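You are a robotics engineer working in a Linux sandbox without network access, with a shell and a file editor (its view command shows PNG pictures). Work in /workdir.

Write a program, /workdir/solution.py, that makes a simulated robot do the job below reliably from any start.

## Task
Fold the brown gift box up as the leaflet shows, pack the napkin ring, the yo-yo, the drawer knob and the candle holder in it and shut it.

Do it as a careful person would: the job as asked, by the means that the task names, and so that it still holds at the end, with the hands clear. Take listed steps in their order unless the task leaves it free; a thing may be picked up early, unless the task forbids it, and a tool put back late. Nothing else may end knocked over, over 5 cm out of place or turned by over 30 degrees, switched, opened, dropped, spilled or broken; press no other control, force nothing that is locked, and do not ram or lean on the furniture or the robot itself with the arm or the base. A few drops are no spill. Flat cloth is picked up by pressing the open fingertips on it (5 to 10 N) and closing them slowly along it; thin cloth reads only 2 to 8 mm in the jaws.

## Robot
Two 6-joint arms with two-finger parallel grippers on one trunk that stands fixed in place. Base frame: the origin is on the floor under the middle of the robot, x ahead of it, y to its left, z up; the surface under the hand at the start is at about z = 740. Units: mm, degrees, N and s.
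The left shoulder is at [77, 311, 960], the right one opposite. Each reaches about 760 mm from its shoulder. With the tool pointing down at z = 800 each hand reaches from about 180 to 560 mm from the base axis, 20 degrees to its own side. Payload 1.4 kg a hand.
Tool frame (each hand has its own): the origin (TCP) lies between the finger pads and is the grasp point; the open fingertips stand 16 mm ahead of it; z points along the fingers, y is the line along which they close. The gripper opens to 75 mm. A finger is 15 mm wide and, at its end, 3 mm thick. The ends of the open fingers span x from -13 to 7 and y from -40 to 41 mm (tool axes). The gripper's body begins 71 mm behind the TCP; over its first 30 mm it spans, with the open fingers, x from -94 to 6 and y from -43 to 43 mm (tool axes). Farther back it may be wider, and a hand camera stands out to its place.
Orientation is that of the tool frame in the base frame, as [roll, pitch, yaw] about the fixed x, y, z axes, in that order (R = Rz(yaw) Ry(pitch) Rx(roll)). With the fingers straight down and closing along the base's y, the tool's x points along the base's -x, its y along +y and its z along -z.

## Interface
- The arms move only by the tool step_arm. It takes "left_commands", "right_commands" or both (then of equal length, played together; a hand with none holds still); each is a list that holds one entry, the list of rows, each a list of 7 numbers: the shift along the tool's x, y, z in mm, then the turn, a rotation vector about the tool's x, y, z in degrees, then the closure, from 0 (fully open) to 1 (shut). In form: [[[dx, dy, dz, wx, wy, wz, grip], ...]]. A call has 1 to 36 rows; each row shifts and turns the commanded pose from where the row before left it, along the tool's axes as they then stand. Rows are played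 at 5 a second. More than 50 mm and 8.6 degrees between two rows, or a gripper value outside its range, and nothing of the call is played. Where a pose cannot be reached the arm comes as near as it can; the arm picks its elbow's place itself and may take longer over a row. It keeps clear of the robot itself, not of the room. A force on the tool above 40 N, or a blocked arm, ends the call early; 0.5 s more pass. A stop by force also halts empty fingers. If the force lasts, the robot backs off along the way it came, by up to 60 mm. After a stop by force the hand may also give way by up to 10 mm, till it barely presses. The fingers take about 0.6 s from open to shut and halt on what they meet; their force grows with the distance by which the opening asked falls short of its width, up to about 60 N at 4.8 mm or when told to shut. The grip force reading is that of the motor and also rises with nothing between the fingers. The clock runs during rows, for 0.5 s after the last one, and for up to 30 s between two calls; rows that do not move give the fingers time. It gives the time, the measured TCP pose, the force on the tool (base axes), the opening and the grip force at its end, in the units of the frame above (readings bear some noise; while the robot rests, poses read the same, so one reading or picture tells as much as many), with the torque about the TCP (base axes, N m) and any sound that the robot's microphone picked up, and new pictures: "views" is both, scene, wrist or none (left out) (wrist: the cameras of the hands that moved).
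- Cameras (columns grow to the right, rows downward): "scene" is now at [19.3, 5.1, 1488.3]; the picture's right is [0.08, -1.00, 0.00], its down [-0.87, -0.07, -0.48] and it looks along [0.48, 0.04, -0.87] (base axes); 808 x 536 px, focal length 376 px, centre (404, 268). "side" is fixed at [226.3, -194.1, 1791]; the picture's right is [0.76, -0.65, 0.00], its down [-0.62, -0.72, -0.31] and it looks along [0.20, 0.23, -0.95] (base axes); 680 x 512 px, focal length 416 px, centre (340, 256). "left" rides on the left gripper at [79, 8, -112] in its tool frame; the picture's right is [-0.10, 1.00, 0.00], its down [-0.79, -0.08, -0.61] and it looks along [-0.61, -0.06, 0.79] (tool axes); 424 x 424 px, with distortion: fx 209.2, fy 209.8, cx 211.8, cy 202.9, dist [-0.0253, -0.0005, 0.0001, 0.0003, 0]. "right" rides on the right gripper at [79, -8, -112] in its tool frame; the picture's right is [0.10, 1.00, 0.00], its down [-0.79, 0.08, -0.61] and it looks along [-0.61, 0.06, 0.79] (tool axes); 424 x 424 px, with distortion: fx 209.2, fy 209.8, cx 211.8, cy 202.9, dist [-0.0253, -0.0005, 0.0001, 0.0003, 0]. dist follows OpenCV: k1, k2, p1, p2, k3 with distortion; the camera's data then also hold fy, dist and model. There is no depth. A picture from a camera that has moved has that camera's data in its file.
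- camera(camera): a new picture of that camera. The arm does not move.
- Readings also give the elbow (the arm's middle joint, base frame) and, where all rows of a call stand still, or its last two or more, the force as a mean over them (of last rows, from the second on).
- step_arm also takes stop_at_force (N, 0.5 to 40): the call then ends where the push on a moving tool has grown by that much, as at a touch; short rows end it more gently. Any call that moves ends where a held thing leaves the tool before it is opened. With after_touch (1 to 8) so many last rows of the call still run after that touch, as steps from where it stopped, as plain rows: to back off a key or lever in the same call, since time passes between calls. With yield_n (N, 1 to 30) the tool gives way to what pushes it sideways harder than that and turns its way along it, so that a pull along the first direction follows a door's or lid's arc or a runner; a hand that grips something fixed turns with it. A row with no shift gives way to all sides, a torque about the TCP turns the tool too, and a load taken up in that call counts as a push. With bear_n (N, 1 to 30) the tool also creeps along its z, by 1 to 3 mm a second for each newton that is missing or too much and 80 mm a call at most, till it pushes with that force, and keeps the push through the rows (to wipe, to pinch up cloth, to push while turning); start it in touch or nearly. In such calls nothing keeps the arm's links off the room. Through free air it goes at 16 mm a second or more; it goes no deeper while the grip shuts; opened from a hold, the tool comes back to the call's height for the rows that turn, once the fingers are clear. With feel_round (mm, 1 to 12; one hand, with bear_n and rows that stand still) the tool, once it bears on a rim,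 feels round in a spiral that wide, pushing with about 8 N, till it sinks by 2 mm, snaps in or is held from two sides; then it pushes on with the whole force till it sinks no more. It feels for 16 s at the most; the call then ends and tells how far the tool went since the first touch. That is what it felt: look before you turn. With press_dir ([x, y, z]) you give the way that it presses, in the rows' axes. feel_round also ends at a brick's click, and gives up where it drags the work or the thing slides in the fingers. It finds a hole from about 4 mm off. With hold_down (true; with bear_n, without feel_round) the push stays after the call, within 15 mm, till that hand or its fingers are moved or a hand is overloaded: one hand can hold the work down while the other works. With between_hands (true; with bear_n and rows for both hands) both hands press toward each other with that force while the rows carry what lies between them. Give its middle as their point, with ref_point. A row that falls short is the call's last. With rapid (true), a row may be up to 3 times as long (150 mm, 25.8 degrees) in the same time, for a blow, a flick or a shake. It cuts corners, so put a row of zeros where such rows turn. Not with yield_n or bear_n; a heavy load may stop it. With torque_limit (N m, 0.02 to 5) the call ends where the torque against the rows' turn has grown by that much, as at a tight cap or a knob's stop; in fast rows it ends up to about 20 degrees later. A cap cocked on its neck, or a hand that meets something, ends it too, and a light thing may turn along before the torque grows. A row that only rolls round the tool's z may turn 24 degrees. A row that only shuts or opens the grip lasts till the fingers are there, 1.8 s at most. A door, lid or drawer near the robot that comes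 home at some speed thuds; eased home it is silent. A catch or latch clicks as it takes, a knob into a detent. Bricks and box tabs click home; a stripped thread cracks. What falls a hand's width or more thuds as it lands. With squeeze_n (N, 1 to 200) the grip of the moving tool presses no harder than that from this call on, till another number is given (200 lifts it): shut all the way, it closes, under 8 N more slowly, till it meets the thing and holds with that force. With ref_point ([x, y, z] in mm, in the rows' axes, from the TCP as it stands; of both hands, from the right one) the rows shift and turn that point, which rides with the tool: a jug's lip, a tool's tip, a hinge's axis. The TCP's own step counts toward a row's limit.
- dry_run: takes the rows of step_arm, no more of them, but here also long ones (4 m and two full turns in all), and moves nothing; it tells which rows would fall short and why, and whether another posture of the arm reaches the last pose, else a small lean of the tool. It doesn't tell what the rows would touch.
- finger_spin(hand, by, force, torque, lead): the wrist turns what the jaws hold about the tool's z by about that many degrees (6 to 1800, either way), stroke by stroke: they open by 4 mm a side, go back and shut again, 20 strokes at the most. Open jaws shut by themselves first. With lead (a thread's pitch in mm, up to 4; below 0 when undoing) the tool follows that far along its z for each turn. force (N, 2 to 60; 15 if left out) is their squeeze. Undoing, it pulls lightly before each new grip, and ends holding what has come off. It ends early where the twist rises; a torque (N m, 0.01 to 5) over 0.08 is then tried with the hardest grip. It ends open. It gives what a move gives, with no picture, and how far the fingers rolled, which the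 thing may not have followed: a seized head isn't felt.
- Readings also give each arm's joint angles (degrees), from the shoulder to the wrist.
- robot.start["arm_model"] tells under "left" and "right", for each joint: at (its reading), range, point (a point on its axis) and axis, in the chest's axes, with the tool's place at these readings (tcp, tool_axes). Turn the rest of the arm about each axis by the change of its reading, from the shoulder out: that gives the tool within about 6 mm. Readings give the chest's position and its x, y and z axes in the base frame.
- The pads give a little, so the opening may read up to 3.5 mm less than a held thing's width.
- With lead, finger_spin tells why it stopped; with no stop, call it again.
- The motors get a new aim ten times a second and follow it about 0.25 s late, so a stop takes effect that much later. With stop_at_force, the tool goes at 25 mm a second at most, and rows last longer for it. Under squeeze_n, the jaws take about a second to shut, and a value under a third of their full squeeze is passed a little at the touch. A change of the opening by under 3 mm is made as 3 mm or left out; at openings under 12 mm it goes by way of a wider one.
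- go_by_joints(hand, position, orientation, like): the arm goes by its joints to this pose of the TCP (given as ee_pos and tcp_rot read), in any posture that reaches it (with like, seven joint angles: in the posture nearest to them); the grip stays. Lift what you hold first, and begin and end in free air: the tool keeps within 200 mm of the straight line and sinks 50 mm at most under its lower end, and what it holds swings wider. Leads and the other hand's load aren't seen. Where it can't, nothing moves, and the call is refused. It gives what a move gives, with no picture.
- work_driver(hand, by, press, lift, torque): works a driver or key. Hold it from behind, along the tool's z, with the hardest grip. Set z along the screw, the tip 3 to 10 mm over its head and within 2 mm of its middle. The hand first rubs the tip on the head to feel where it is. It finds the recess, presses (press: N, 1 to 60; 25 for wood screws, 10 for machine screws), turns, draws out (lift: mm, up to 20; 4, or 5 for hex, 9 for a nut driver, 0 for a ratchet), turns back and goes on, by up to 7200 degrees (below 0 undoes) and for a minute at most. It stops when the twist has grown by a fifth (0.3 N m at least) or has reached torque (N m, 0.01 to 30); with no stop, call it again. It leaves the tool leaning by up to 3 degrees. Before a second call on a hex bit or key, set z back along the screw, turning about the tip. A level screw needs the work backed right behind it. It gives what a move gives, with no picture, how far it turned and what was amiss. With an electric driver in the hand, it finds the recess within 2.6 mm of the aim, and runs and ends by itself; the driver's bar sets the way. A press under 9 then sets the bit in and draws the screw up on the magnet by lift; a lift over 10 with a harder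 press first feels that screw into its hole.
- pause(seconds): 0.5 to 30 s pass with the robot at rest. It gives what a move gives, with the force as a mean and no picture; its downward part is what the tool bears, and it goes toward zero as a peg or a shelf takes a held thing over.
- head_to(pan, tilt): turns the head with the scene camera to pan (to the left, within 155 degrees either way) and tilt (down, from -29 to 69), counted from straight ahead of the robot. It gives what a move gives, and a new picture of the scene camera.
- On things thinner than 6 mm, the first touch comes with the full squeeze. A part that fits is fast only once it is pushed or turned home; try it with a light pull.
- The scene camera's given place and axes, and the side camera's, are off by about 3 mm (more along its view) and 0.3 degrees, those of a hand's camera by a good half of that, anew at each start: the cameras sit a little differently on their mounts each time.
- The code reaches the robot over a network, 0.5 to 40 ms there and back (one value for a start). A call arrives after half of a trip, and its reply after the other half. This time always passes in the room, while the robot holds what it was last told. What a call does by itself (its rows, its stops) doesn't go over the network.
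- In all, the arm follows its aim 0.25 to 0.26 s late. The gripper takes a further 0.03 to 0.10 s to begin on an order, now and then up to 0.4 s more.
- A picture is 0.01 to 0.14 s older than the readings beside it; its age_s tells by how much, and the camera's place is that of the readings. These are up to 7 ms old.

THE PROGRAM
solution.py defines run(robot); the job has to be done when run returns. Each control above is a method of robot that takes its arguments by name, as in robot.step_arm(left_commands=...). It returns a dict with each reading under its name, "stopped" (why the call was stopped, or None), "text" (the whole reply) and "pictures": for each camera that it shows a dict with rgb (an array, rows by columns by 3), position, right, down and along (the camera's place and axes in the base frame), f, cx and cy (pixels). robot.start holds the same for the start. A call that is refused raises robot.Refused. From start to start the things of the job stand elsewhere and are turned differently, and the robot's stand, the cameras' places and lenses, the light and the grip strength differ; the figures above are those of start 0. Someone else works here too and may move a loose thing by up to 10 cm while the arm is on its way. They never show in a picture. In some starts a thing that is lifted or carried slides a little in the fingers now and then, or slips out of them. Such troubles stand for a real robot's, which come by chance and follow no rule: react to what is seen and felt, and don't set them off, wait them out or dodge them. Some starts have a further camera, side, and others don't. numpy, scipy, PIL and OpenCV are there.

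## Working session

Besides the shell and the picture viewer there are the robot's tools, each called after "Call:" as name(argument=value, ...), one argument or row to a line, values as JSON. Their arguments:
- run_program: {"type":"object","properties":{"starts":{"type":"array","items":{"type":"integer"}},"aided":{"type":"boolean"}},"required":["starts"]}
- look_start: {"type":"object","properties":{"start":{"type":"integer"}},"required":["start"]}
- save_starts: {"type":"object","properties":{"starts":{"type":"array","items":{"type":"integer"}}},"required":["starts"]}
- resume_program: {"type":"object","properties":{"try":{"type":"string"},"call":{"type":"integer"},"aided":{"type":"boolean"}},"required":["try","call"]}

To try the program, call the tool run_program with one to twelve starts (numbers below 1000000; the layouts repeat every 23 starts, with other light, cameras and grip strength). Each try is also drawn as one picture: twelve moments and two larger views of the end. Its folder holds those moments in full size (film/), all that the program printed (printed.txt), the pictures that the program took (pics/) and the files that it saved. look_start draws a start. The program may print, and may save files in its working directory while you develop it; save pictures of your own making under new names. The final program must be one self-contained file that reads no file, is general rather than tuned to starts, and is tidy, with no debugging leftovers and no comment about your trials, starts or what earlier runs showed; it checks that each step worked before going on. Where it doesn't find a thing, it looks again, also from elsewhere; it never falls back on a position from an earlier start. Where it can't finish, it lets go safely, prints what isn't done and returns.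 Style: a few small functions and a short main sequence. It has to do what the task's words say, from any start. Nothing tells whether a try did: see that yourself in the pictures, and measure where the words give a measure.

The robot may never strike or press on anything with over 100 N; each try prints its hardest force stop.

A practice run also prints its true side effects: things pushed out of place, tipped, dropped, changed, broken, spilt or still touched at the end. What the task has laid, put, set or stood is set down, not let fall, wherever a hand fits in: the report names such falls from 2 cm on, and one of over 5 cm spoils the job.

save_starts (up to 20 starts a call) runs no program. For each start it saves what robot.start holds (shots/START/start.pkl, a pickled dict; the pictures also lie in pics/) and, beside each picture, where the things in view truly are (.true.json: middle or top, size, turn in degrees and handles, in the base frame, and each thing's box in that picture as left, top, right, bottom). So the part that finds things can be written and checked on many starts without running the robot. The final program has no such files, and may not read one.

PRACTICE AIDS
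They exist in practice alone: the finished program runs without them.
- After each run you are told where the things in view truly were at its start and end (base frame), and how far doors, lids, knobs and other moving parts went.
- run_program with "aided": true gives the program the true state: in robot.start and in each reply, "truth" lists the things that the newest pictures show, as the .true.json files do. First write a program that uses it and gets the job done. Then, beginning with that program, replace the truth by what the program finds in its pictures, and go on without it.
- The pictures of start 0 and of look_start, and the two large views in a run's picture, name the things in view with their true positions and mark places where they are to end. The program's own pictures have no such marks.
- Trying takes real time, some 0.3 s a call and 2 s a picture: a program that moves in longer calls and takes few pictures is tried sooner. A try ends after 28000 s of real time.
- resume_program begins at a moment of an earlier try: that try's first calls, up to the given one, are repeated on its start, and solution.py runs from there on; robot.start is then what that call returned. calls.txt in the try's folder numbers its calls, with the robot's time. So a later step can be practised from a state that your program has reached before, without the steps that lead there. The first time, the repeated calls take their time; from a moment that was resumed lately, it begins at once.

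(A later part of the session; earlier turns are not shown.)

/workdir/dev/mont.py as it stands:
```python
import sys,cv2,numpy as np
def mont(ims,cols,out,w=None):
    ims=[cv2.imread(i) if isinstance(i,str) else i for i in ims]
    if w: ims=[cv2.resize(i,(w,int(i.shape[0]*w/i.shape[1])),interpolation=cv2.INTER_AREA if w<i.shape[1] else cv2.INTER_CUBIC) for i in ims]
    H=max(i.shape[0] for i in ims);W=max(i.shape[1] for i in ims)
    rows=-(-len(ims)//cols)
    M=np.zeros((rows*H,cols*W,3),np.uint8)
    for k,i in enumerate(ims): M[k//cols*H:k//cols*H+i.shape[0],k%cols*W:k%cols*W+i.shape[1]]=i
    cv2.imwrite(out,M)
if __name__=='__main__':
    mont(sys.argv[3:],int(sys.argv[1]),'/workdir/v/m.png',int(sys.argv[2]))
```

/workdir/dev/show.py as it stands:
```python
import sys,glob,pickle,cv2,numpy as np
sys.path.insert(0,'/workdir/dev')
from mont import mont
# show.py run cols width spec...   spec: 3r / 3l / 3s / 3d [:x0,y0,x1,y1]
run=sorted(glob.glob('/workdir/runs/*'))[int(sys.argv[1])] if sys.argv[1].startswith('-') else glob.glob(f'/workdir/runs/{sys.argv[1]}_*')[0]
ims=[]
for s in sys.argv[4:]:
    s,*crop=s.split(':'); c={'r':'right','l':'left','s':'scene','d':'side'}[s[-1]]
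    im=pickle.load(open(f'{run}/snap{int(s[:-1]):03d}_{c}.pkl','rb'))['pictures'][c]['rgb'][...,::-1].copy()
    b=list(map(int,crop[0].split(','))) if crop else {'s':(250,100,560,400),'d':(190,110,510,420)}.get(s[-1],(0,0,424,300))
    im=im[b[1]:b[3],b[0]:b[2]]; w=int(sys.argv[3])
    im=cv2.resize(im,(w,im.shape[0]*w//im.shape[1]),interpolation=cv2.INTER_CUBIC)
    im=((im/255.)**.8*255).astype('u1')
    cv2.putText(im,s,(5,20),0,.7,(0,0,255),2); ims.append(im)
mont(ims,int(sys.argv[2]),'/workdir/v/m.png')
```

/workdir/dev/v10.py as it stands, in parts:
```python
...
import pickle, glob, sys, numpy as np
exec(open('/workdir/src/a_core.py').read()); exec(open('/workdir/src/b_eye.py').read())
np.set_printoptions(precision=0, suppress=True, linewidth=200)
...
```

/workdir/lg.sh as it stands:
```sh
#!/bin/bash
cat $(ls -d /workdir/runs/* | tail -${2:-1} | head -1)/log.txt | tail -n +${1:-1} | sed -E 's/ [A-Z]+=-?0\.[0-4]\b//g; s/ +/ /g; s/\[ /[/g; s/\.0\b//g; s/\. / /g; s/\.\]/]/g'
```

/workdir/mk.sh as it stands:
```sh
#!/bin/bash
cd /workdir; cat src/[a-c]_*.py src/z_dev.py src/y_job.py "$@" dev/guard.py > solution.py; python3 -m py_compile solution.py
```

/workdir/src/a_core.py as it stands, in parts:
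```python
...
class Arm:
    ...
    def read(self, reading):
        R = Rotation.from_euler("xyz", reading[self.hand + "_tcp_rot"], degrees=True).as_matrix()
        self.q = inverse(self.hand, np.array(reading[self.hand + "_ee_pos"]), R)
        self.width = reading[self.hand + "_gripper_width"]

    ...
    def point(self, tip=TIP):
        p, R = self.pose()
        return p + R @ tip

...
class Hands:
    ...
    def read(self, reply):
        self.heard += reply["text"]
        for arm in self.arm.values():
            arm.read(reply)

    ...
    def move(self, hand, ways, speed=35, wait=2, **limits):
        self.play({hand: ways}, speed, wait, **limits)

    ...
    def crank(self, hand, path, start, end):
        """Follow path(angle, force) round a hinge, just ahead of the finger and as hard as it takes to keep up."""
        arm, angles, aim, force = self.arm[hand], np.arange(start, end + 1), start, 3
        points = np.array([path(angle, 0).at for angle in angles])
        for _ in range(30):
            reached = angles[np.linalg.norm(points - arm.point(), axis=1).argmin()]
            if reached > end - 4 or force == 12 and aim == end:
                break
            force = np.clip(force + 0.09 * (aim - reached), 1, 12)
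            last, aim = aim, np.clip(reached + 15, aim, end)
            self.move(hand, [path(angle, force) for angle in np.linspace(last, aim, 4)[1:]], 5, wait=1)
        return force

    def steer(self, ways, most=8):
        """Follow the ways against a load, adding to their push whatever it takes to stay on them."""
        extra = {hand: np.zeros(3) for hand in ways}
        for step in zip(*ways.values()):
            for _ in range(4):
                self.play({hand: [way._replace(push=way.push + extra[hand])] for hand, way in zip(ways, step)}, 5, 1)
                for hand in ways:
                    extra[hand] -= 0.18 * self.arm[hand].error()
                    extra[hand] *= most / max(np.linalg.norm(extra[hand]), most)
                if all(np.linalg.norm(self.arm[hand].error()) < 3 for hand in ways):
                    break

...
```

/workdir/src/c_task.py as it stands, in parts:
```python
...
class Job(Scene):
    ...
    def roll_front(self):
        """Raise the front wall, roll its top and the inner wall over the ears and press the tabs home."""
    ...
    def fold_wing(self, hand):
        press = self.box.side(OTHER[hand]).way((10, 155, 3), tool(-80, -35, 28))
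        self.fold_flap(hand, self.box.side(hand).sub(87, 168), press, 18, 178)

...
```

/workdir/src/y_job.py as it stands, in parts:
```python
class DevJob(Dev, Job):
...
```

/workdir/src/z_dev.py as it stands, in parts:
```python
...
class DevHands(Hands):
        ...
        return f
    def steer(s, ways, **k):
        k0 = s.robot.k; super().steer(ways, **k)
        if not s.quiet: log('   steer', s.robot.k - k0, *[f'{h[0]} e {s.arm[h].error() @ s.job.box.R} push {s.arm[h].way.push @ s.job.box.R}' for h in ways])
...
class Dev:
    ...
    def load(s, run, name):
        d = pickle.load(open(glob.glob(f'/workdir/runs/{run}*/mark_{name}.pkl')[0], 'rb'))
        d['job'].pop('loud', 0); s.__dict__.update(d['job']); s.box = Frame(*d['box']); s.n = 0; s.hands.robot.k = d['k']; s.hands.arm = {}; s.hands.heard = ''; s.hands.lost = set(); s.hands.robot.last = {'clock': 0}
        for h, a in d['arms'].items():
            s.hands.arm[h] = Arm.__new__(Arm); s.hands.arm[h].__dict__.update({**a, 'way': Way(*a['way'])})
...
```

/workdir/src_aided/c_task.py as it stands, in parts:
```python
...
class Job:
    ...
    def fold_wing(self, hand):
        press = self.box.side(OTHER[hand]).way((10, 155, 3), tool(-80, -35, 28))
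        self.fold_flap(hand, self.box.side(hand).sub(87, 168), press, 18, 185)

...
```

Call:
run_program(
  starts=[6,7,13],
  aided=true,
)

```text
start 6: the program crashed; ended at 1063 s after 551 calls; force stops 0; side effects: gift box roll is still touched; gift box flap is still touched; picture: runs/092_start6/film.png
truly, at the start (base frame, mm): brown gift box middle [452.0, -10.0, 741.0], turned -70.0 degrees; napkin ring middle [436.0, 200.0, 754.0], turned -112.0 degrees; brown gift box inside top [454.0, -10.0, 743.0], turned -70.0 degrees; yo-yo middle [306.0, 176.0, 754.0], turned -39.0 degrees; drawer knob middle [434.0, -240.0, 753.0], turned 69.0 degrees; candle holder middle [449.0, -374.0, 753.0], turned -159.0 degrees; brown gift box left front ear middle [332.0, 67.0, 741.0], turned to -0.0 degrees (shut 90.0, open 0.0); brown gift box inner wall middle [325.0, -57.0, 741.0], turned to 0.0 degrees (shut 90.0, open 0.0); brown gift box wall top middle [349.0, -48.0, 741.0], turned to -0.0 degrees (shut 90.0, open 0.0); brown gift box left side middle [413.0, 97.0, 741.0], turned to 0.0 degrees (shut 90.0, open 0.0); brown gift box right front ear middle [410.0, -147.0, 741.0], turned to -0.0 degrees (shut 90.0, open 0.0); brown gift box front wall middle [373.0, -39.0, 741.0], turned to -0.0 degrees (shut 90.0, open 0.0); brown gift box left back ear middle [492.0, 125.0, 741.0], turned to 0.0 degrees (shut 90.0, open 0.0); brown gift box right side middle [491.0, -118.0, 741.0], turned to 0.0 degrees (shut 90.0, open 0.0); brown gift box back wall middle [531.0, 19.0, 741.0], turned to -0.0 degrees (shut 90.0, open 0.0); brown gift box left lid wing middle [573.0, 144.0, 741.0], turned to 0.0 degrees (shut 90.0, open 0.0)
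truly, at the end (base frame, mm): brown gift box middle [347.0, -1.0, 741.0], turned -180.0 degrees; brown gift box inside top [347.0, -3.0, 743.0], turned -180.0 degrees; yo-yo middle [301.0, -27.0, 757.0], turned 7.0 degrees; drawer knob middle [390.0, 12.0, 756.0], turned 10.0 degrees; candle holder middle [372.0, -33.0, 756.0], turned 143.0 degrees; brown gift box wall top middle [347.0, 57.0, 786.0], turned to 91.3 degrees (shut 90.0, open 0.0); brown gift box lid flap middle [347.0, 37.0, 837.0], turned to 80.2 degrees (shut 90.0, open 0.0); brown gift box front wall middle [347.0, 61.0, 764.0], turned to 90.0 degrees (shut 90.0, open 0.0); brown gift box inner wall middle [347.0, 54.0, 764.0], turned to 87.8 degrees (shut 90.0, open 0.0); brown gift box lid middle [348.0, -22.0, 818.0], turned to 63.5 degrees (shut 90.0, open 0.0); brown gift box left front ear middle [410.0, 58.0, 764.0], turned to 89.6 degrees (shut 90.0, open 0.0); brown gift box right lid wing middle [260.0, -11.0, 806.0], turned to 87.9 degrees (shut 90.0, open 0.0); brown gift box right front ear middle [284.0, 57.0, 764.0], turned to 89.6 degrees (shut 90.0, open 0.0); brown gift box left lid wing middle [434.0, -10.0, 806.0], turned to 91.2 degrees (shut 90.0, open 0.0); brown gift box left side middle [439.0, 0.0, 764.0], turned to 89.4 degrees (shut 90.0, open 0.0); brown gift box right side middle [256.0, -2.0, 764.0], turned to 89.4 degrees (shut 90.0, open 0.0)
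truly, parts that move: brown gift box left front ear turns from 90 (shut) to 0 (open) degrees: -0 at the start, -25.8 to 165.8 on the way, 89.6 at the end; brown gift box inner wall turns from 90 (shut) to 0 (open) degrees: 0 at the start, -1.1 to 108.5 on the way, 87.8 at the end; brown gift box wall top turns from 90 (shut) to 0 (open) degrees: -0 at the start, -1.4 to 97.6 on the way, 91.3 at the end; brown gift box left side turns from 90 (shut) to 0 (open) degrees: 0 at the start, -0.1 to 145.6 on the way, 89.4 at the end; brown gift box right front ear turns from 90 (shut) to 0 (open) degrees: -0 at the start, -12.4 to 161 on the way, 89.6 at the end; brown gift box front wall turns from 90 (shut) to 0 (open) degrees: -0 at the start, -0 to 90.5 on the way, 90 at the end; brown gift box left back ear turns from 90 (shut) to 0 (open) degrees: 0 at the start, -25.8 to 164.5 on the way, 86.1 at the end; brown gift box right side turns from 90 (shut) to 0 (open) degrees: 0 at the start, -0.1 to 140.4 on the way, 89.4 at the end
Traceback (most recent call last):
  File "solution.py", line 1274, in run
    try: _run(robot)
         ~~~~^^^^^^^
  File "solution.py", line 1270, in run
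    j = DevJob(robot); j.loud = ('roll_front', 'fold_wing', 'fold_side', 'shut'); j.script()
                                                                                  ~~~~~~~~^^
  File "solution.py", line 1268, in script
    getattr(s, n)(); s.mark(n)
    ~~~~~~~~~~~~~^^
  File "solution.py", line 1120, in shut_lid
    self.fold(PACKING_POSE, self.shut, {"back wall": 88, "lid": 92}, 2)
    ~~~~~~~~~^^^^^^^^^^^^^^^^^^^^^^^^^^^^^^^^^^^^^^^^^^^^^^^^^^^^^^^^^^
  File "solution.py", line 734, in fold
    self.attempt(action, expected)
    ~~~~~~~~~~~~^^^^^^^^^^^^^^^^^^
  File "solution.py", line 1258, in attempt
    Job.attempt(s, act, expected)
    ~~~~~~~~~~~^^^^^^^^^^^^^^^^^^
  File "solution.py", line 724, in attempt
    action()
    ~~~~~~^^
  File "solution.py", line 1256, in act
    try: action()
         ~~~~~~^^
  File "solution.py", line 992, in shut
    hands.steer({"right": [hooked(a, 112) for a in (58, 64, 70, 75)]}, 3)
    ~~~~~~~~~~~^^^^^^^^^^^^^^^^^^^^^^^^^^^^^^^^^^^^^^^^^^^^^^^^^^^^^^^^^^
TypeError: DevHands.steer() takes 2 positional arguments but 3 were given

start 7: the program crashed; ended at 1088 s after 569 calls; force stops 0; side effects: gift box flap is still touched; gift box roll is still touched; picture: runs/092_start7/film.png
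truly, at the start (base frame, mm): brown gift box middle [462.0, -139.0, 741.0], turned -79.0 degrees; napkin ring middle [344.0, 166.0, 754.0], turned 171.0 degrees; brown gift box inside top [463.0, -139.0, 743.0], turned -79.0 degrees; yo-yo middle [488.0, 110.0, 754.0], turned -29.0 degrees; drawer knob middle [591.0, -323.0, 753.0], turned 5.0 degrees; candle holder middle [499.0, -349.0, 753.0], turned -103.0 degrees; brown gift box inner wall middle [329.0, -166.0, 741.0], turned to 0.0 degrees (shut 90.0, open 0.0); brown gift box right front ear middle [399.0, -268.0, 741.0], turned to -0.0 degrees (shut 90.0, open 0.0); brown gift box left front ear middle [354.0, -45.0, 741.0], turned to -0.0 degrees (shut 90.0, open 0.0); brown gift box wall top middle [354.0, -161.0, 741.0], turned to -0.0 degrees (shut 90.0, open 0.0); brown gift box front wall middle [379.0, -156.0, 741.0], turned to -0.0 degrees (shut 90.0, open 0.0); brown gift box left side middle [439.0, -28.0, 741.0], turned to 0.0 degrees (shut 90.0, open 0.0); brown gift box right side middle [484.0, -251.0, 741.0], turned to 0.0 degrees (shut 90.0, open 0.0); brown gift box left back ear middle [521.0, -11.0, 741.0], turned to 0.0 degrees (shut 90.0, open 0.0); brown gift box right back ear middle [566.0, -235.0, 741.0], turned to 0.0 degrees (shut 90.0, open 0.0); brown gift box back wall middle [544.0, -123.0, 741.0], turned to -0.0 degrees (shut 90.0, open 0.0)
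truly, at the end (base frame, mm): brown gift box middle [346.0, 1.0, 741.0], turned -179.0 degrees; napkin ring middle [331.0, 20.0, 757.0], turned 119.0 degrees; yo-yo middle [301.0, -28.0, 757.0], turned 20.0 degrees; drawer knob middle [392.0, 21.0, 756.0], turned -74.0 degrees; candle holder middle [374.0, -25.0, 756.0], turned -179.0 degrees; brown gift box wall top middle [345.0, 58.0, 787.0], turned to 87.4 degrees (shut 90.0, open 0.0); brown gift box lid flap middle [345.0, 41.0, 833.0], turned to 80.3 degrees (shut 90.0, open 0.0); brown gift box front wall middle [345.0, 62.0, 764.0], turned to 90.3 degrees (shut 90.0, open 0.0); brown gift box inner wall middle [345.0, 55.0, 765.0], turned to 91.6 degrees (shut 90.0, open 0.0); brown gift box lid middle [346.0, -19.0, 816.0], turned to 65.2 degrees (shut 90.0, open 0.0); brown gift box left front ear middle [408.0, 60.0, 764.0], turned to 89.8 degrees (shut 90.0, open 0.0); brown gift box right front ear middle [282.0, 58.0, 764.0], turned to 90.4 degrees (shut 90.0, open 0.0); brown gift box right lid wing middle [258.0, -9.0, 804.0], turned to 87.7 degrees (shut 90.0, open 0.0); brown gift box left lid wing middle [433.0, -7.0, 804.0], turned to 89.7 degrees (shut 90.0, open 0.0); brown gift box left side middle [437.0, 2.0, 764.0], turned to 89.4 degrees (shut 90.0, open 0.0); brown gift box back wall middle [346.0, -64.0, 764.0], turned to 82.5 degrees (shut 90.0, open 0.0)
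truly, parts that move: brown gift box inner wall turns from 90 (shut) to 0 (open) degrees: 0 at the start, 0 to 104.7 on the way, 91.6 at the end; brown gift box right front ear turns from 90 (shut) to 0 (open) degrees: -0 at the start, -17.9 to 163.3 on the way, 90.4 at the end; brown gift box left front ear turns from 90 (shut) to 0 (open) degrees: -0 at the start, -35 to 164.1 on the way, 89.8 at the end; brown gift box wall top turns from 90 (shut) to 0 (open) degrees: -0 at the start, -0 to 87.8 on the way, 87.4 at the end; brown gift box front wall turns from 90 (shut) to 0 (open) degrees: -0 at the start, -0 to 90.6 on the way, 90.3 at the end; brown gift box left side turns from 90 (shut) to 0 (open) degrees: 0 at the start, -0.1 to 148.5 on the way, 89.4 at the end; brown gift box right side turns from 90 (shut) to 0 (open) degrees: 0 at the start, -0.1 to 142.6 on the way, 89.1 at the end; brown gift box left back ear turns from 90 (shut) to 0 (open) degrees: 0 at the start, -34.9 to 162.4 on the way, 84 at the end
Trouble: a thing is no longer where it was
Traceback (most recent call last):
  File "solution.py", line 1274, in run
    try: _run(robot)
         ~~~~^^^^^^^
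  File "solution.py", line 1270, in run
    j = DevJob(robot); j.loud = ('roll_front', 'fold_wing', 'fold_side', 'shut'); j.script()
                                                                                  ~~~~~~~~^^
  File "solution.py", line 1268, in script
    getattr(s, n)(); s.mark(n)
    ~~~~~~~~~~~~~^^
  File "solution.py", line 1120, in shut_lid
    self.fold(PACKING_POSE, self.shut, {"back wall": 88, "lid": 92}, 2)
    ~~~~~~~~~^^^^^^^^^^^^^^^^^^^^^^^^^^^^^^^^^^^^^^^^^^^^^^^^^^^^^^^^^^
  File "solution.py", line 734, in fold
    self.attempt(action, expected)
    ~~~~~~~~~~~~^^^^^^^^^^^^^^^^^^
  File "solution.py", line 1258, in attempt
    Job.attempt(s, act, expected)
    ~~~~~~~~~~~^^^^^^^^^^^^^^^^^^
  File "solution.py", line 724, in attempt
    action()
    ~~~~~~^^
  File "solution.py", line 1256, in act
    try: action()
         ~~~~~~^^
  File "solution.py", line 992, in shut
    hands.steer({"right": [hooked(a, 112) for a in (58, 64, 70, 75)]}, 3)
    ~~~~~~~~~~~^^^^^^^^^^^^^^^^^^^^^^^^^^^^^^^^^^^^^^^^^^^^^^^^^^^^^^^^^^
TypeError: DevHands.steer() takes 2 positional arguments but 3 were given

start 13: the program ran to its end; ended at 985 s after 478 calls; force stops 0; side effects: none; picture: runs/092_start13/film.png
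truly, at the start (base frame, mm): brown gift box middle [426.0, -241.0, 741.0], turned 86.0 degrees; napkin ring middle [550.0, -31.0, 754.0], turned 88.0 degrees; brown gift box inside top [425.0, -241.0, 743.0], turned 86.0 degrees; yo-yo middle [536.0, 98.0, 754.0], turned 177.0 degrees; drawer knob middle [673.0, -316.0, 753.0], turned 163.0 degrees; candle holder middle [380.0, -446.0, 753.0], turned -84.0 degrees; brown gift box left lid wing middle [253.0, -331.0, 741.0], turned to 0.0 degrees (shut 90.0, open 0.0); brown gift box left back ear middle [334.0, -348.0, 741.0], turned to 0.0 degrees (shut 90.0, open 0.0); brown gift box lid middle [264.0, -228.0, 741.0], turned to -0.0 degrees (shut 90.0, open 0.0); brown gift box back wall middle [342.0, -234.0, 741.0], turned to -0.0 degrees (shut 90.0, open 0.0); brown gift box left side middle [418.0, -355.0, 741.0], turned to 0.0 degrees (shut 90.0, open 0.0); brown gift box lid flap middle [189.0, -223.0, 741.0], turned to -0.0 degrees (shut 90.0, open 0.0); brown gift box right lid wing middle [269.0, -125.0, 741.0], turned to 0.0 degrees (shut 90.0, open 0.0); brown gift box left front ear middle [504.0, -361.0, 741.0], turned to -0.0 degrees (shut 90.0, open 0.0); brown gift box right back ear middle [352.0, -121.0, 741.0], turned to 0.0 degrees (shut 90.0, open 0.0); brown gift box front wall middle [510.0, -247.0, 741.0], turned to -0.0 degrees (shut 90.0, open 0.0)
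truly, at the end (base frame, mm): brown gift box middle [461.0, -116.0, 741.0], turned -102.0 degrees; napkin ring middle [429.0, 286.0, 754.0], turned 120.0 degrees; brown gift box inside top [462.0, -116.0, 743.0], turned -102.0 degrees; yo-yo middle [346.0, 286.0, 754.0], turned -164.0 degrees; drawer knob middle [512.0, -462.0, 753.0], turned 145.0 degrees; candle holder middle [380.0, -446.0, 753.0], turned -84.0 degrees; brown gift box right side middle [441.0, -211.0, 763.0], turned to 75.1 degrees (shut 90.0, open 0.0); brown gift box right front ear middle [387.0, -172.0, 771.0], turned to 84.8 degrees (shut 90.0, open 0.0); brown gift box right back ear middle [504.0, -199.0, 770.0], turned to 87.9 degrees (shut 90.0, open 0.0); brown gift box inner wall middle [384.0, -100.0, 789.0], turned to 50.2 degrees (shut 90.0, open 0.0); brown gift box wall top middle [366.0, -96.0, 773.0], turned to 56.1 degrees (shut 90.0, open 0.0); brown gift box right lid wing middle [598.0, -250.0, 770.0], turned to 0.9 degrees (shut 90.0, open 0.0); brown gift box front wall middle [383.0, -100.0, 756.0], turned to 38.5 degrees (shut 90.0, open 0.0); brown gift box back wall middle [542.0, -133.0, 748.0], turned to 16.0 degrees (shut 90.0, open 0.0); brown gift box left front ear middle [414.0, -41.0, 765.0], turned to 84.6 degrees (shut 90.0, open 0.0); brown gift box lid middle [617.0, -148.0, 769.0], turned to -0.6 degrees (shut 90.0, open 0.0)
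truly, parts that move: brown gift box left lid wing turns from 90 (shut) to 0 (open) degrees: 0 at the start, 0 to 7.2 on the way, 1.2 at the end; brown gift box left back ear turns from 90 (shut) to 0 (open) degrees: 0 at the start, -43.4 to 160.1 on the way, 82.3 at the end; brown gift box lid turns from 90 (shut) to 0 (open) degrees: -0 at the start, -0.6 to 1.2 on the way, -0.6 at the end; brown gift box back wall turns from 90 (shut) to 0 (open) degrees: -0 at the start, -0.2 to 29.1 on the way, 16 at the end; brown gift box left side turns from 90 (shut) to 0 (open) degrees: 0 at the start, -0.1 to 150.7 on the way, 88.7 at the end; brown gift box lid flap turns from 90 (shut) to 0 (open) degrees: -0 at the start, -0 to -0 on the way, 0 at the end; brown gift box right lid wing turns from 90 (shut) to 0 (open) degrees: 0 at the start, 0 to 5.9 on the way, 0.9 at the end; brown gift box left front ear turns from 90 (shut) to 0 (open) degrees: -0 at the start, -43.4 to 163.3 on the way, 84.6 at the end
Trouble: the inner wall is caught on an ear
Trouble: the inner wall is caught on an ear
Trouble: the inner wall is caught on an ear
```

```bash
cd /workdir && ./sm.py | sed -E 's/ F \[[^]]*\]//g; s/ height [lr] -?[0-9.]+//g; s/[0-9]+ [lr] (let_go|pinch|hold_side|nudge_side|fold_flap|fold_side|sweep|press_tabs|bear)<[a-z_]+ \[[^]]*\] e \[[^]]*\] w[0-9.]+ ?//g'
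```

```text
092_start13 #0 (0.1 -0.8 -0.2) calib r [177, 108, 69, 130] [1.5, | c24 park knob tilt 40 w34 | c46 park ring tilt 30 w42 | c68 park yo-yo tilt 20 w50 hover error l [-0 11 1] | c90 slide | c106 slide | c125 slide | c144 slide | c183 cr_side L #31 LS=10 | c199 cr_side R #32 RS=13/12 | c215 side L crank 25:3.0 38:3.4 49:3.9 74:4.1 87:4.3 100:4.5 128:4.3 134:4.3 140:4.3 143:4.7 151:5.6 152:6.4 152:7.1 152:7.9 152:8.5 152:9.1 152:9.7 152:10.1 152:10.6 152:11.0 152:11.4 #33 LS=88 LFE=0/-20 | c250 side R crank 25:3.0 39:3.3 51:3.5 63:3.8 75:4.0 88:4.1 118:4.0 135:3.6 149:3.7 #34 LFE=0/-20 RS=75/75 | c274 ears L #35 LS=83 LBE=84 LFE=90/87 | c294 ears R #36 RS=66/65 RBE=87/89 RFE=88/85 | c314 cr_end 1 #37 BW=17/18 | c327 carry #38 (-5.1 1.0 0.3) | c339 cr_end -1 #39 FW=22/22 | c352 roll_front 740 l roll_front<act [-52 -153 7] e [3 -12 -5] w0.0 747 l roll_front<act [-54 -55 84] e [1 1 0] w0.0 753 l roll_front<act [-56 -26 26] e [-1 7 3] w52.8 755 l roll_front<act [-52 -45 24] e [3 -1 10] w21.1 762 l roll_front<act [-52 -49 23] e [3 5 9] w15.4 steer 5 r e [-1 0 -0] push [1 1 -4] #40 FW=53/51 WT=45/56 | c397 roll_front 840 l roll_front<act [-55 -82 75] e [-0 -2 0] w7.9 844 l roll_front<act [-59 -31 44] e [-4 -7 -11] w48.0 848 l roll_front<act [-63 -55 2] e [-8 -22 -21] w52.1 TROUBLE the inner wall is caught on an ear #41 (-3.8 0.4 0.5)FW=43/40 WT=45/56 | c424 roll_front 900 l roll_front<act [-53 -95 71] e [2 -3 1] w7.9 904 l roll_front<act [-56 -32 45] e [-1 -7 -11] w49.1 907 l roll_front<act [-62 -55 3] e [-7 -22 -20] w52.1 TROUBLE the inner wall is caught on an ear #42 FW=43/40 WT=45/56 | c451 roll_front 959 l roll_front<act [-54 -94 70] e [1 -2 -0] w7.9 963 l roll_front<act [-57 -32 45] e [-2 -7 -11] w48.4 966 l roll_front<act [-61 -55 3] e [-6 -22 -20] w51.7 TROUBLE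 the inner wall is caught on an ear #43 (-4.1 0.6 0.6)FW=41/38 WT=45/56 FAILED the inner wall's tabs would not lock ['script'] 

092_start6 #0 (-6.8 -1.4 0.2)(-6.8 -1.4 0.2) | c24 park candle w33 | c45 park knob w34 | c67 park yo-yo w50 | c89 park ring w43 | c111 slide | c150 cr_side L #30 LS=14 | c166 cr_side R #31 RS=11/10 | c182 side L crank 25:3.0 38:3.4 49:3.9 58:4.3 61:4.3 65:4.3 68:4.9 77:5.3 88:5.4 104:5.2 122:4.9 140:4.5 152:5.3 152:6.0 152:6.6 152:7.1 152:7.7 152:8.2 152:8.7 152:9.0 #32 LS=86 LFE=0/-9 | c214 side R crank 25:3.0 39:3.3 50:3.6 62:3.8 74:4.3 77:4.3 80:4.3 84:4.6 97:4.4 115:4.0 135:3.7 148:4.0 152:4.5 152:4.9 #33 LFE=0/-9 RS=80/80 | c240 ears L #34 LS=74 LBE=86 LFE=92/89 | c260 ears R #35 RS=70/68 RBE=90/90 RFE=87/84 | c280 cr_end 1 #36 BW=18/19 | c293 carry | c305 cr_end -1 #38 FW=23/23 | c318 roll_front 642 l roll_front<act [-54 -153 3] e [1 -11 -9] w0.0 648 l roll_front<act [-56 -52 84] e [-1 3 -0] w0.0 655 l roll_front<act [-56 -34 14] e [-1 -0 -9] w52.6 656 l roll_front<act [-54 -45 13] e [1 -1 -1] w22.4 663 l roll_front<act [-55 -47 13] e [-0 6 -1] w8.6 steer 5 r e [2 -5 -2] push [-2 3 -5] click #39 FW=89/89 | c359 carry | c371 wing L crank 25:3.0 36:4.1 40:4.7 49:5.2 59:5.5 69:6.3 77:6.6 90:6.5 109:5.6 134:4.7 156:4.5 171:4.4 #41 LW=92/91 | c398 wing R crank 25:3.0 35:4.3 35:4.3 35:4.3 35:5.7 35:7.0 39:7.3 54:6.6 82:4.7 115:3.5 140:3.2 158:3.0 172:2.9 #42 RW=91/88 | c424 carry | c437 lid_flap #44 F=57/54 | c460 pack ring w43 | c479 pack yo-yo w50 | c498 pack knob w34 | c515 pack candle w33 | c534 shut steer 5 l e [2 -2 -5] push [-2 1 -3] 1044 r shut<act [18 225 14] e [3 -1 2] w0.0 1052 r shut<act [16 43 113] e [1 -1 -0] w0.0 1056 r shut<act [17 8 81] e [2 -5 2] w0.0 1059 r shut<act [14 11 81] e [-1 -1 0] w70.9 1063 r shut<act [14 12 82] e [-1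 -0 1] w60.2 

092_start7 #0 (-9.0 -3.4 0.4)(-9.0 -3.4 0.4) | c24 park knob tilt 20 w34 | c45 park yo-yo w49 | c67 park ring w42 | c89 park candle TROUBLE a thing is no longer where it was | c97 park candle tilt 10 w33 | c119 slide | c158 cr_side L #32 LS=16 | c174 cr_side R #33 RS=11/11 | c190 side L crank 25:3.0 38:3.4 49:3.9 58:4.3 69:4.8 79:5.1 91:5.3 104:5.2 136:5.0 149:5.8 152:6.6 152:7.4 152:8.1 152:8.8 152:9.5 152:10.0 152:10.5 152:10.9 152:11.4 152:11.8 #34 LS=89 LFE=0/-15 | c225 side R crank 25:3.0 37:3.6 46:4.0 57:4.3 61:4.3 65:4.3 68:4.9 78:5.2 105:5.1 123:4.8 140:4.4 152:5.0 152:5.4 152:5.8 152:6.2 152:6.5 #35 LFE=0/-15 RS=85/84 | c254 ears L #36 LS=80 LBE=87 LFE=90/88 | c274 ears R #37 RS=76/73 RBE=89/87 RFE=90/88 | c294 cr_end 1 #38 (4.3 -0.2 -0.8)BW=16/19 | c307 carry | c319 cr_end -1 #40 FW=23/23 | c332 roll_front 662 l roll_front<act [-54 -146 10] e [1 -4 -2] w0.0 669 l roll_front<act [-55 -52 85] e [-0 4 1] w0.0 675 l roll_front<act [-57 -28 22] e [-2 5 -1] w52.8 677 l roll_front<act [-54 -42 20] e [1 1 6] w22.4 683 l roll_front<act [-53 -47 21] e [2 6 7] w12.2 steer 3 r e [-0 -1 -1] push [-1 0 -5] click #41 (3.6 0.4 0.2)FW=89/89 | c371 carry #42 (5.6 0.1 -0.8) | c383 wing L crank 25:3.0 35:4.3 35:4.3 35:4.3 35:5.5 40:6.1 51:6.0 65:6.4 77:6.3 98:4.8 127:4.1 148:3.9 166:3.6 #43 (5.9 0.2 -0.8)LW=91 | c409 wing R crank 25:3.0 35:4.3 35:4.3 35:4.3 35:5.7 35:7.0 39:7.3 53:7.0 74:5.9 102:4.6 127:4.4 146:3.9 166:3.5 #44 (6.3 0.3 -0.2)RW=89/88 | c435 carry #45 (4.1 0.9 0.6) | c448 lid_flap #46 (4.1 -0.4 0.2)F=61/54 | c471 pack ring w42 #48 (4.0 -0.4 0.2) | c491 pack yo-yo w50 #50 (5.0 -0.3 0.1) | c511 pack knob w33 #52 (4.1 -0.3 0.1) | c530 pack candle w33 #54 (4.0 -0.3 0.2) | c551 shut steer 6 l e [-1 -1 -6] push [-2 1 -2] 1070 r shut<act [19 229 11] e [4 3 -1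] w0.0 1077 r shut<act [15 46 113] e [-0 2 -1] w0.0 1082 r shut<act [15 10 80] e [-0 -4 1] w0.0 1085 r shut<act [12 14 80] e [-3 2 -1] w70.7 1088 r shut<act [12 13 79] e [-3 1 -2] w60.0 
```

```bash
cd /workdir && python3 - <<'E'
p='src/z_dev.py'; s=open(p).read()
s=s.replace("def steer(s, ways, **k):\n        k0 = s.robot.k; super().steer(ways, **k)","def steer(s, ways, *a, **k):\n        k0 = s.robot.k; super().steer(ways, *a, **k)")
open(p,'w').write(s)
p='src/a_core.py'; s=open(p).read()
a=s.index("        arm, angles, aim, force = self.arm[hand], np.arange(start, end + 1)"); b=s.index("    def steer(self")
s=s[:a]+'''        arm, angles, aims, force = self.arm[hand], np.arange(start, end + 1), [start], 3
        points = np.array([path(angle, 0).at for angle in angles])
        while len(aims) < 30 and aims.count(end) < 3:
            reached = angles[np.linalg.norm(points - arm.point(), axis=1).argmin()]
            force = np.clip(force + 0.09 * (aims[-1] - reached), 1, 12)
            aims.append(np.clip(reached + 15, aims[-1], end))
            self.move(hand, [path(angle, force) for angle in np.linspace(*aims[-2:], 4)[1:]], 5, wait=1)
        return force

'''+s[b:]
open(p,'w').write(s)
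p='src/c_task.py'; s=open(p).read()
s=s.replace("press, 18, 178)","press, 18, 185)")
open(p,'w').write(s)
E
cat > dev/f2.py <<'E'
def run(robot):
    j = DevJob(robot); H = j.hands; j.load('092_start13', 'c352'); H.quiet = False
    j.film = {'roll_front': ('right', 'left'), 'press_tabs': ('right', 'left')}
    j.roll_front()
E
./mk.sh dev/f2.py; ls runs/092_start13/pics | head -5; python3 -c "
import pickle; print(pickle.load(open('shots/13/start.pkl','rb'))['pictures'].keys())"
```

```text
000_left.json
000_left.png
000_right.json
000_right.png
000_scene.json
dict_keys(['scene', 'right', 'left', 'side'])
```

Call:
resume_program(
  try="092_start13",
  call=352,
  aided=true,
)

```text
start 13: the program ran to its end; ended at 795 s after 62 calls; force stops 0; side effects: gift box roll is still touched; picture: runs/093_start13/film.png
truly, at the start (base frame, mm): brown gift box middle [426.0, -241.0, 741.0], turned 86.0 degrees; napkin ring middle [550.0, -31.0, 754.0], turned 88.0 degrees; brown gift box inside top [425.0, -241.0, 743.0], turned 86.0 degrees; yo-yo middle [536.0, 98.0, 754.0], turned 177.0 degrees; drawer knob middle [673.0, -316.0, 753.0], turned 163.0 degrees; candle holder middle [380.0, -446.0, 753.0], turned -84.0 degrees; brown gift box left lid wing middle [253.0, -331.0, 741.0], turned to 0.0 degrees (shut 90.0, open 0.0); brown gift box left back ear middle [334.0, -348.0, 741.0], turned to 0.0 degrees (shut 90.0, open 0.0); brown gift box lid middle [264.0, -228.0, 741.0], turned to -0.0 degrees (shut 90.0, open 0.0); brown gift box back wall middle [342.0, -234.0, 741.0], turned to -0.0 degrees (shut 90.0, open 0.0); brown gift box left side middle [418.0, -355.0, 741.0], turned to 0.0 degrees (shut 90.0, open 0.0);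 brown gift box lid flap middle [189.0, -223.0, 741.0], turned to -0.0 degrees (shut 90.0, open 0.0); brown gift box right lid wing middle [269.0, -125.0, 741.0], turned to 0.0 degrees (shut 90.0, open 0.0); brown gift box left front ear middle [504.0, -361.0, 741.0], turned to -0.0 degrees (shut 90.0, open 0.0); brown gift box right back ear middle [352.0, -121.0, 741.0], turned to 0.0 degrees (shut 90.0, open 0.0); brown gift box front wall middle [510.0, -247.0, 741.0], turned to -0.0 degrees (shut 90.0, open 0.0)
truly, at the end (base frame, mm): brown gift box middle [465.0, -121.0, 742.0], turned -102.0 degrees; napkin ring middle [429.0, 286.0, 754.0], turned 120.0 degrees; brown gift box inside top [466.0, -121.0, 743.0], turned -102.0 degrees; yo-yo middle [346.0, 286.0, 754.0], turned -164.0 degrees; drawer knob middle [512.0, -462.0, 753.0], turned 145.0 degrees; candle holder middle [380.0, -446.0, 753.0], turned -84.0 degrees; brown gift box right front ear middle [394.0, -170.0, 764.0], turned to 89.6 degrees (shut 90.0, open 0.0); brown gift box wall top middle [407.0, -108.0, 787.0], turned to 87.8 degrees (shut 90.0, open 0.0); brown gift box left front ear middle [421.0, -47.0, 764.0], turned to 89.6 degrees (shut 90.0, open 0.0); brown gift box inner wall middle [411.0, -109.0, 765.0], turned to 91.3 degrees (shut 90.0, open 0.0); brown gift box front wall middle [404.0, -108.0, 764.0], turned to 89.4 degrees (shut 90.0, open 0.0); brown gift box right side middle [446.0, -210.0, 764.0], turned to 89.0 degrees (shut 90.0, open 0.0); brown gift box left side middle [484.0, -31.0, 765.0], turned to 89.9 degrees (shut 90.0, open 0.0); brown gift box right back ear middle [509.0, -198.0, 765.0], turned to 88.0 degrees (shut 90.0, open 0.0); brown gift box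 left back ear middle [539.0, -68.0, 765.0], turned to 82.3 degrees (shut 90.0, open 0.0); brown gift box back wall middle [546.0, -138.0, 749.0], turned to 17.2 degrees (shut 90.0, open 0.0)
truly, parts that move: brown gift box left lid wing turns from 90 (shut) to 0 (open) degrees: 0 at the start, 0 to 7.2 on the way, 1.2 at the end; brown gift box left back ear turns from 90 (shut) to 0 (open) degrees: 0 at the start, -43.4 to 160.1 on the way, 82.3 at the end; brown gift box lid turns from 90 (shut) to 0 (open) degrees: -0 at the start, -0.1 to 1.2 on the way, 0 at the end; brown gift box back wall turns from 90 (shut) to 0 (open) degrees: -0 at the start, -0.2 to 29.1 on the way, 17.2 at the end; brown gift box left side turns from 90 (shut) to 0 (open) degrees: 0 at the start, -0.1 to 150.7 on the way, 89.9 at the end; brown gift box lid flap turns from 90 (shut) to 0 (open) degrees: -0 at the start, -0 to -0 on the way, 0 at the end; brown gift box right lid wing turns from 90 (shut) to 0 (open) degrees: 0 at the start, 0 to 5.9 on the way, 1.1 at the end; brown gift box left front ear turns from 90 (shut) to 0 (open) degrees: -0 at the start, -43.4 to 163.3 on the way, 89.6 at the end
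```

```bash
cd /workdir && ./lg.sh | sed -E 's/ (BW|[LR]BE)=-?[0-9]+//g' | grep -v let_go
```

```text
718 r pinch<hold_side [95 14 15] e [-2 -1 -1] F [-1 1 0] w2 
721 r hold_side<roll_front [89 19 19] e [-3 4 1] F [2 -4 16] w2.2 
 hover error l [1 -4 -4]
730 l nudge_side<roll_front [-121 -36 28] e [1 -6 -5] F [2 4 -2] w0 
 hover error l [-3 -6 -4]
739 l roll_front<run [-53 -152 7] e [2 -11 -5] F [-1 -4 1] w0 
 #0 FW=16 LFE=86 LS=90 RFE=85 RS=91
 #1 FW=16 LFE=86 LS=90 RFE=85 RS=91
746 l roll_front<run [-52 -55 85] e [3 1 1] F [-1 -6 -1] w0 
 #2 FW=89 IW=6 LFE=90 LS=88 RFE=90 RS=91 WT=6
 #3 FW=89 IW=6 LFE=90 LS=88 RFE=90 RS=91 WT=6
753 l roll_front<run [-56 -25 27] e [-1 9 4] F [0 7 4] w51.9 
 #4 FW=82 IW=55 LFE=89 LS=90 RFE=89 RS=92 WT=74
 #5 FW=82 IW=55 LFE=89 LS=90 RFE=89 RS=92 WT=74
755 l roll_front<run [-52 -43 23] e [3 0 9] F [-3 -6 6] w20.9 
 #6 FW=89 IW=53 LFE=90 LS=90 RFE=90 RS=92 WT=97
 #7 FW=89 IW=53 LFE=90 LS=90 RFE=90 RS=92 WT=97
761 l roll_front<run [-51 -43 22] e [4 11 8] F [3 4 2] w14.5 
 #8 FW=88 IW=74 LFE=90 LS=90 RFE=90 RS=89 WT=88
 #9 FW=88 IW=74 LFE=90 LS=90 RFE=90 RS=89 WT=88
763 l press_tabs<roll_front [-47 -40 31] e [4 7 9] F [-3 -5 2] w12.1 
 #10 FW=89 IW=91 LFE=90 LS=90 RFE=90 RS=89 WT=78
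 #11 FW=89 IW=91 LFE=90 LS=90 RFE=90 RS=89 WT=78
 hover error r [0 -4 -5]
 steer 5 r e [-2 -1 -0] push [0 2 -4]
776 r bear<press_tabs [51 -37 49] e [-4 -1 -1] F [2 1 20] w0 
779 l press_tabs<roll_front [-49 -42 24] e [2 5 1] F [-1 -1 1] w16.3 
 #12 FW=89 IW=92 LFE=90 LS=90 RFE=90 RS=88 WT=77
 #13 FW=89 IW=92 LFE=90 LS=90 RFE=90 RS=88 WT=77
782 l press_tabs<roll_front [-50 -42 23] e [1 4 1] F [-1 -3 0] w15.6 
 #14 FW=89 IW=95 LFE=90 LS=90 RFE=90 RS=88 WT=75
 #15 FW=89 IW=95 LFE=90 LS=90 RFE=90 RS=88 WT=75
785 l press_tabs<roll_front [-50 -42 23] e [1 4 1] F [0 -2 0] w16.3 
 #16 FW=89 IW=102 LFE=90 LS=90 RFE=90 RS=88 WT=72
 #17 FW=89 IW=102 LFE=90 LS=90 RFE=90 RS=88 WT=72
788 l press_tabs<roll_front [-50 -43 23] e [1 4 1] F [-0 -3 -0] w15.6 
 #18 FW=89 IW=102 LFE=90 LS=90 RFE=90 RS=88 WT=72
 #19 FW=89 IW=102 LFE=90 LS=90 RFE=90 RS=88 WT=72
 TEXT ['press_tabs', 'roll_front'] ['heard: click, click']
791 l press_tabs<roll_front [-50 -44 23] e [1 3 1] F [-1 -1 1] w15.4 
 #20 FW=89 IW=92 LFE=90 LS=90 RFE=90 RS=89 WT=87
 #21 FW=89 IW=92 LFE=90 LS=90 RFE=90 RS=89 WT=87
```

```bash
cd /workdir && python3 dev/show.py -1 4 400 4r 6r 8r 10r 9l 11l 13l 17l 12r 16r 20r 21l
```

```text
(no output)
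```

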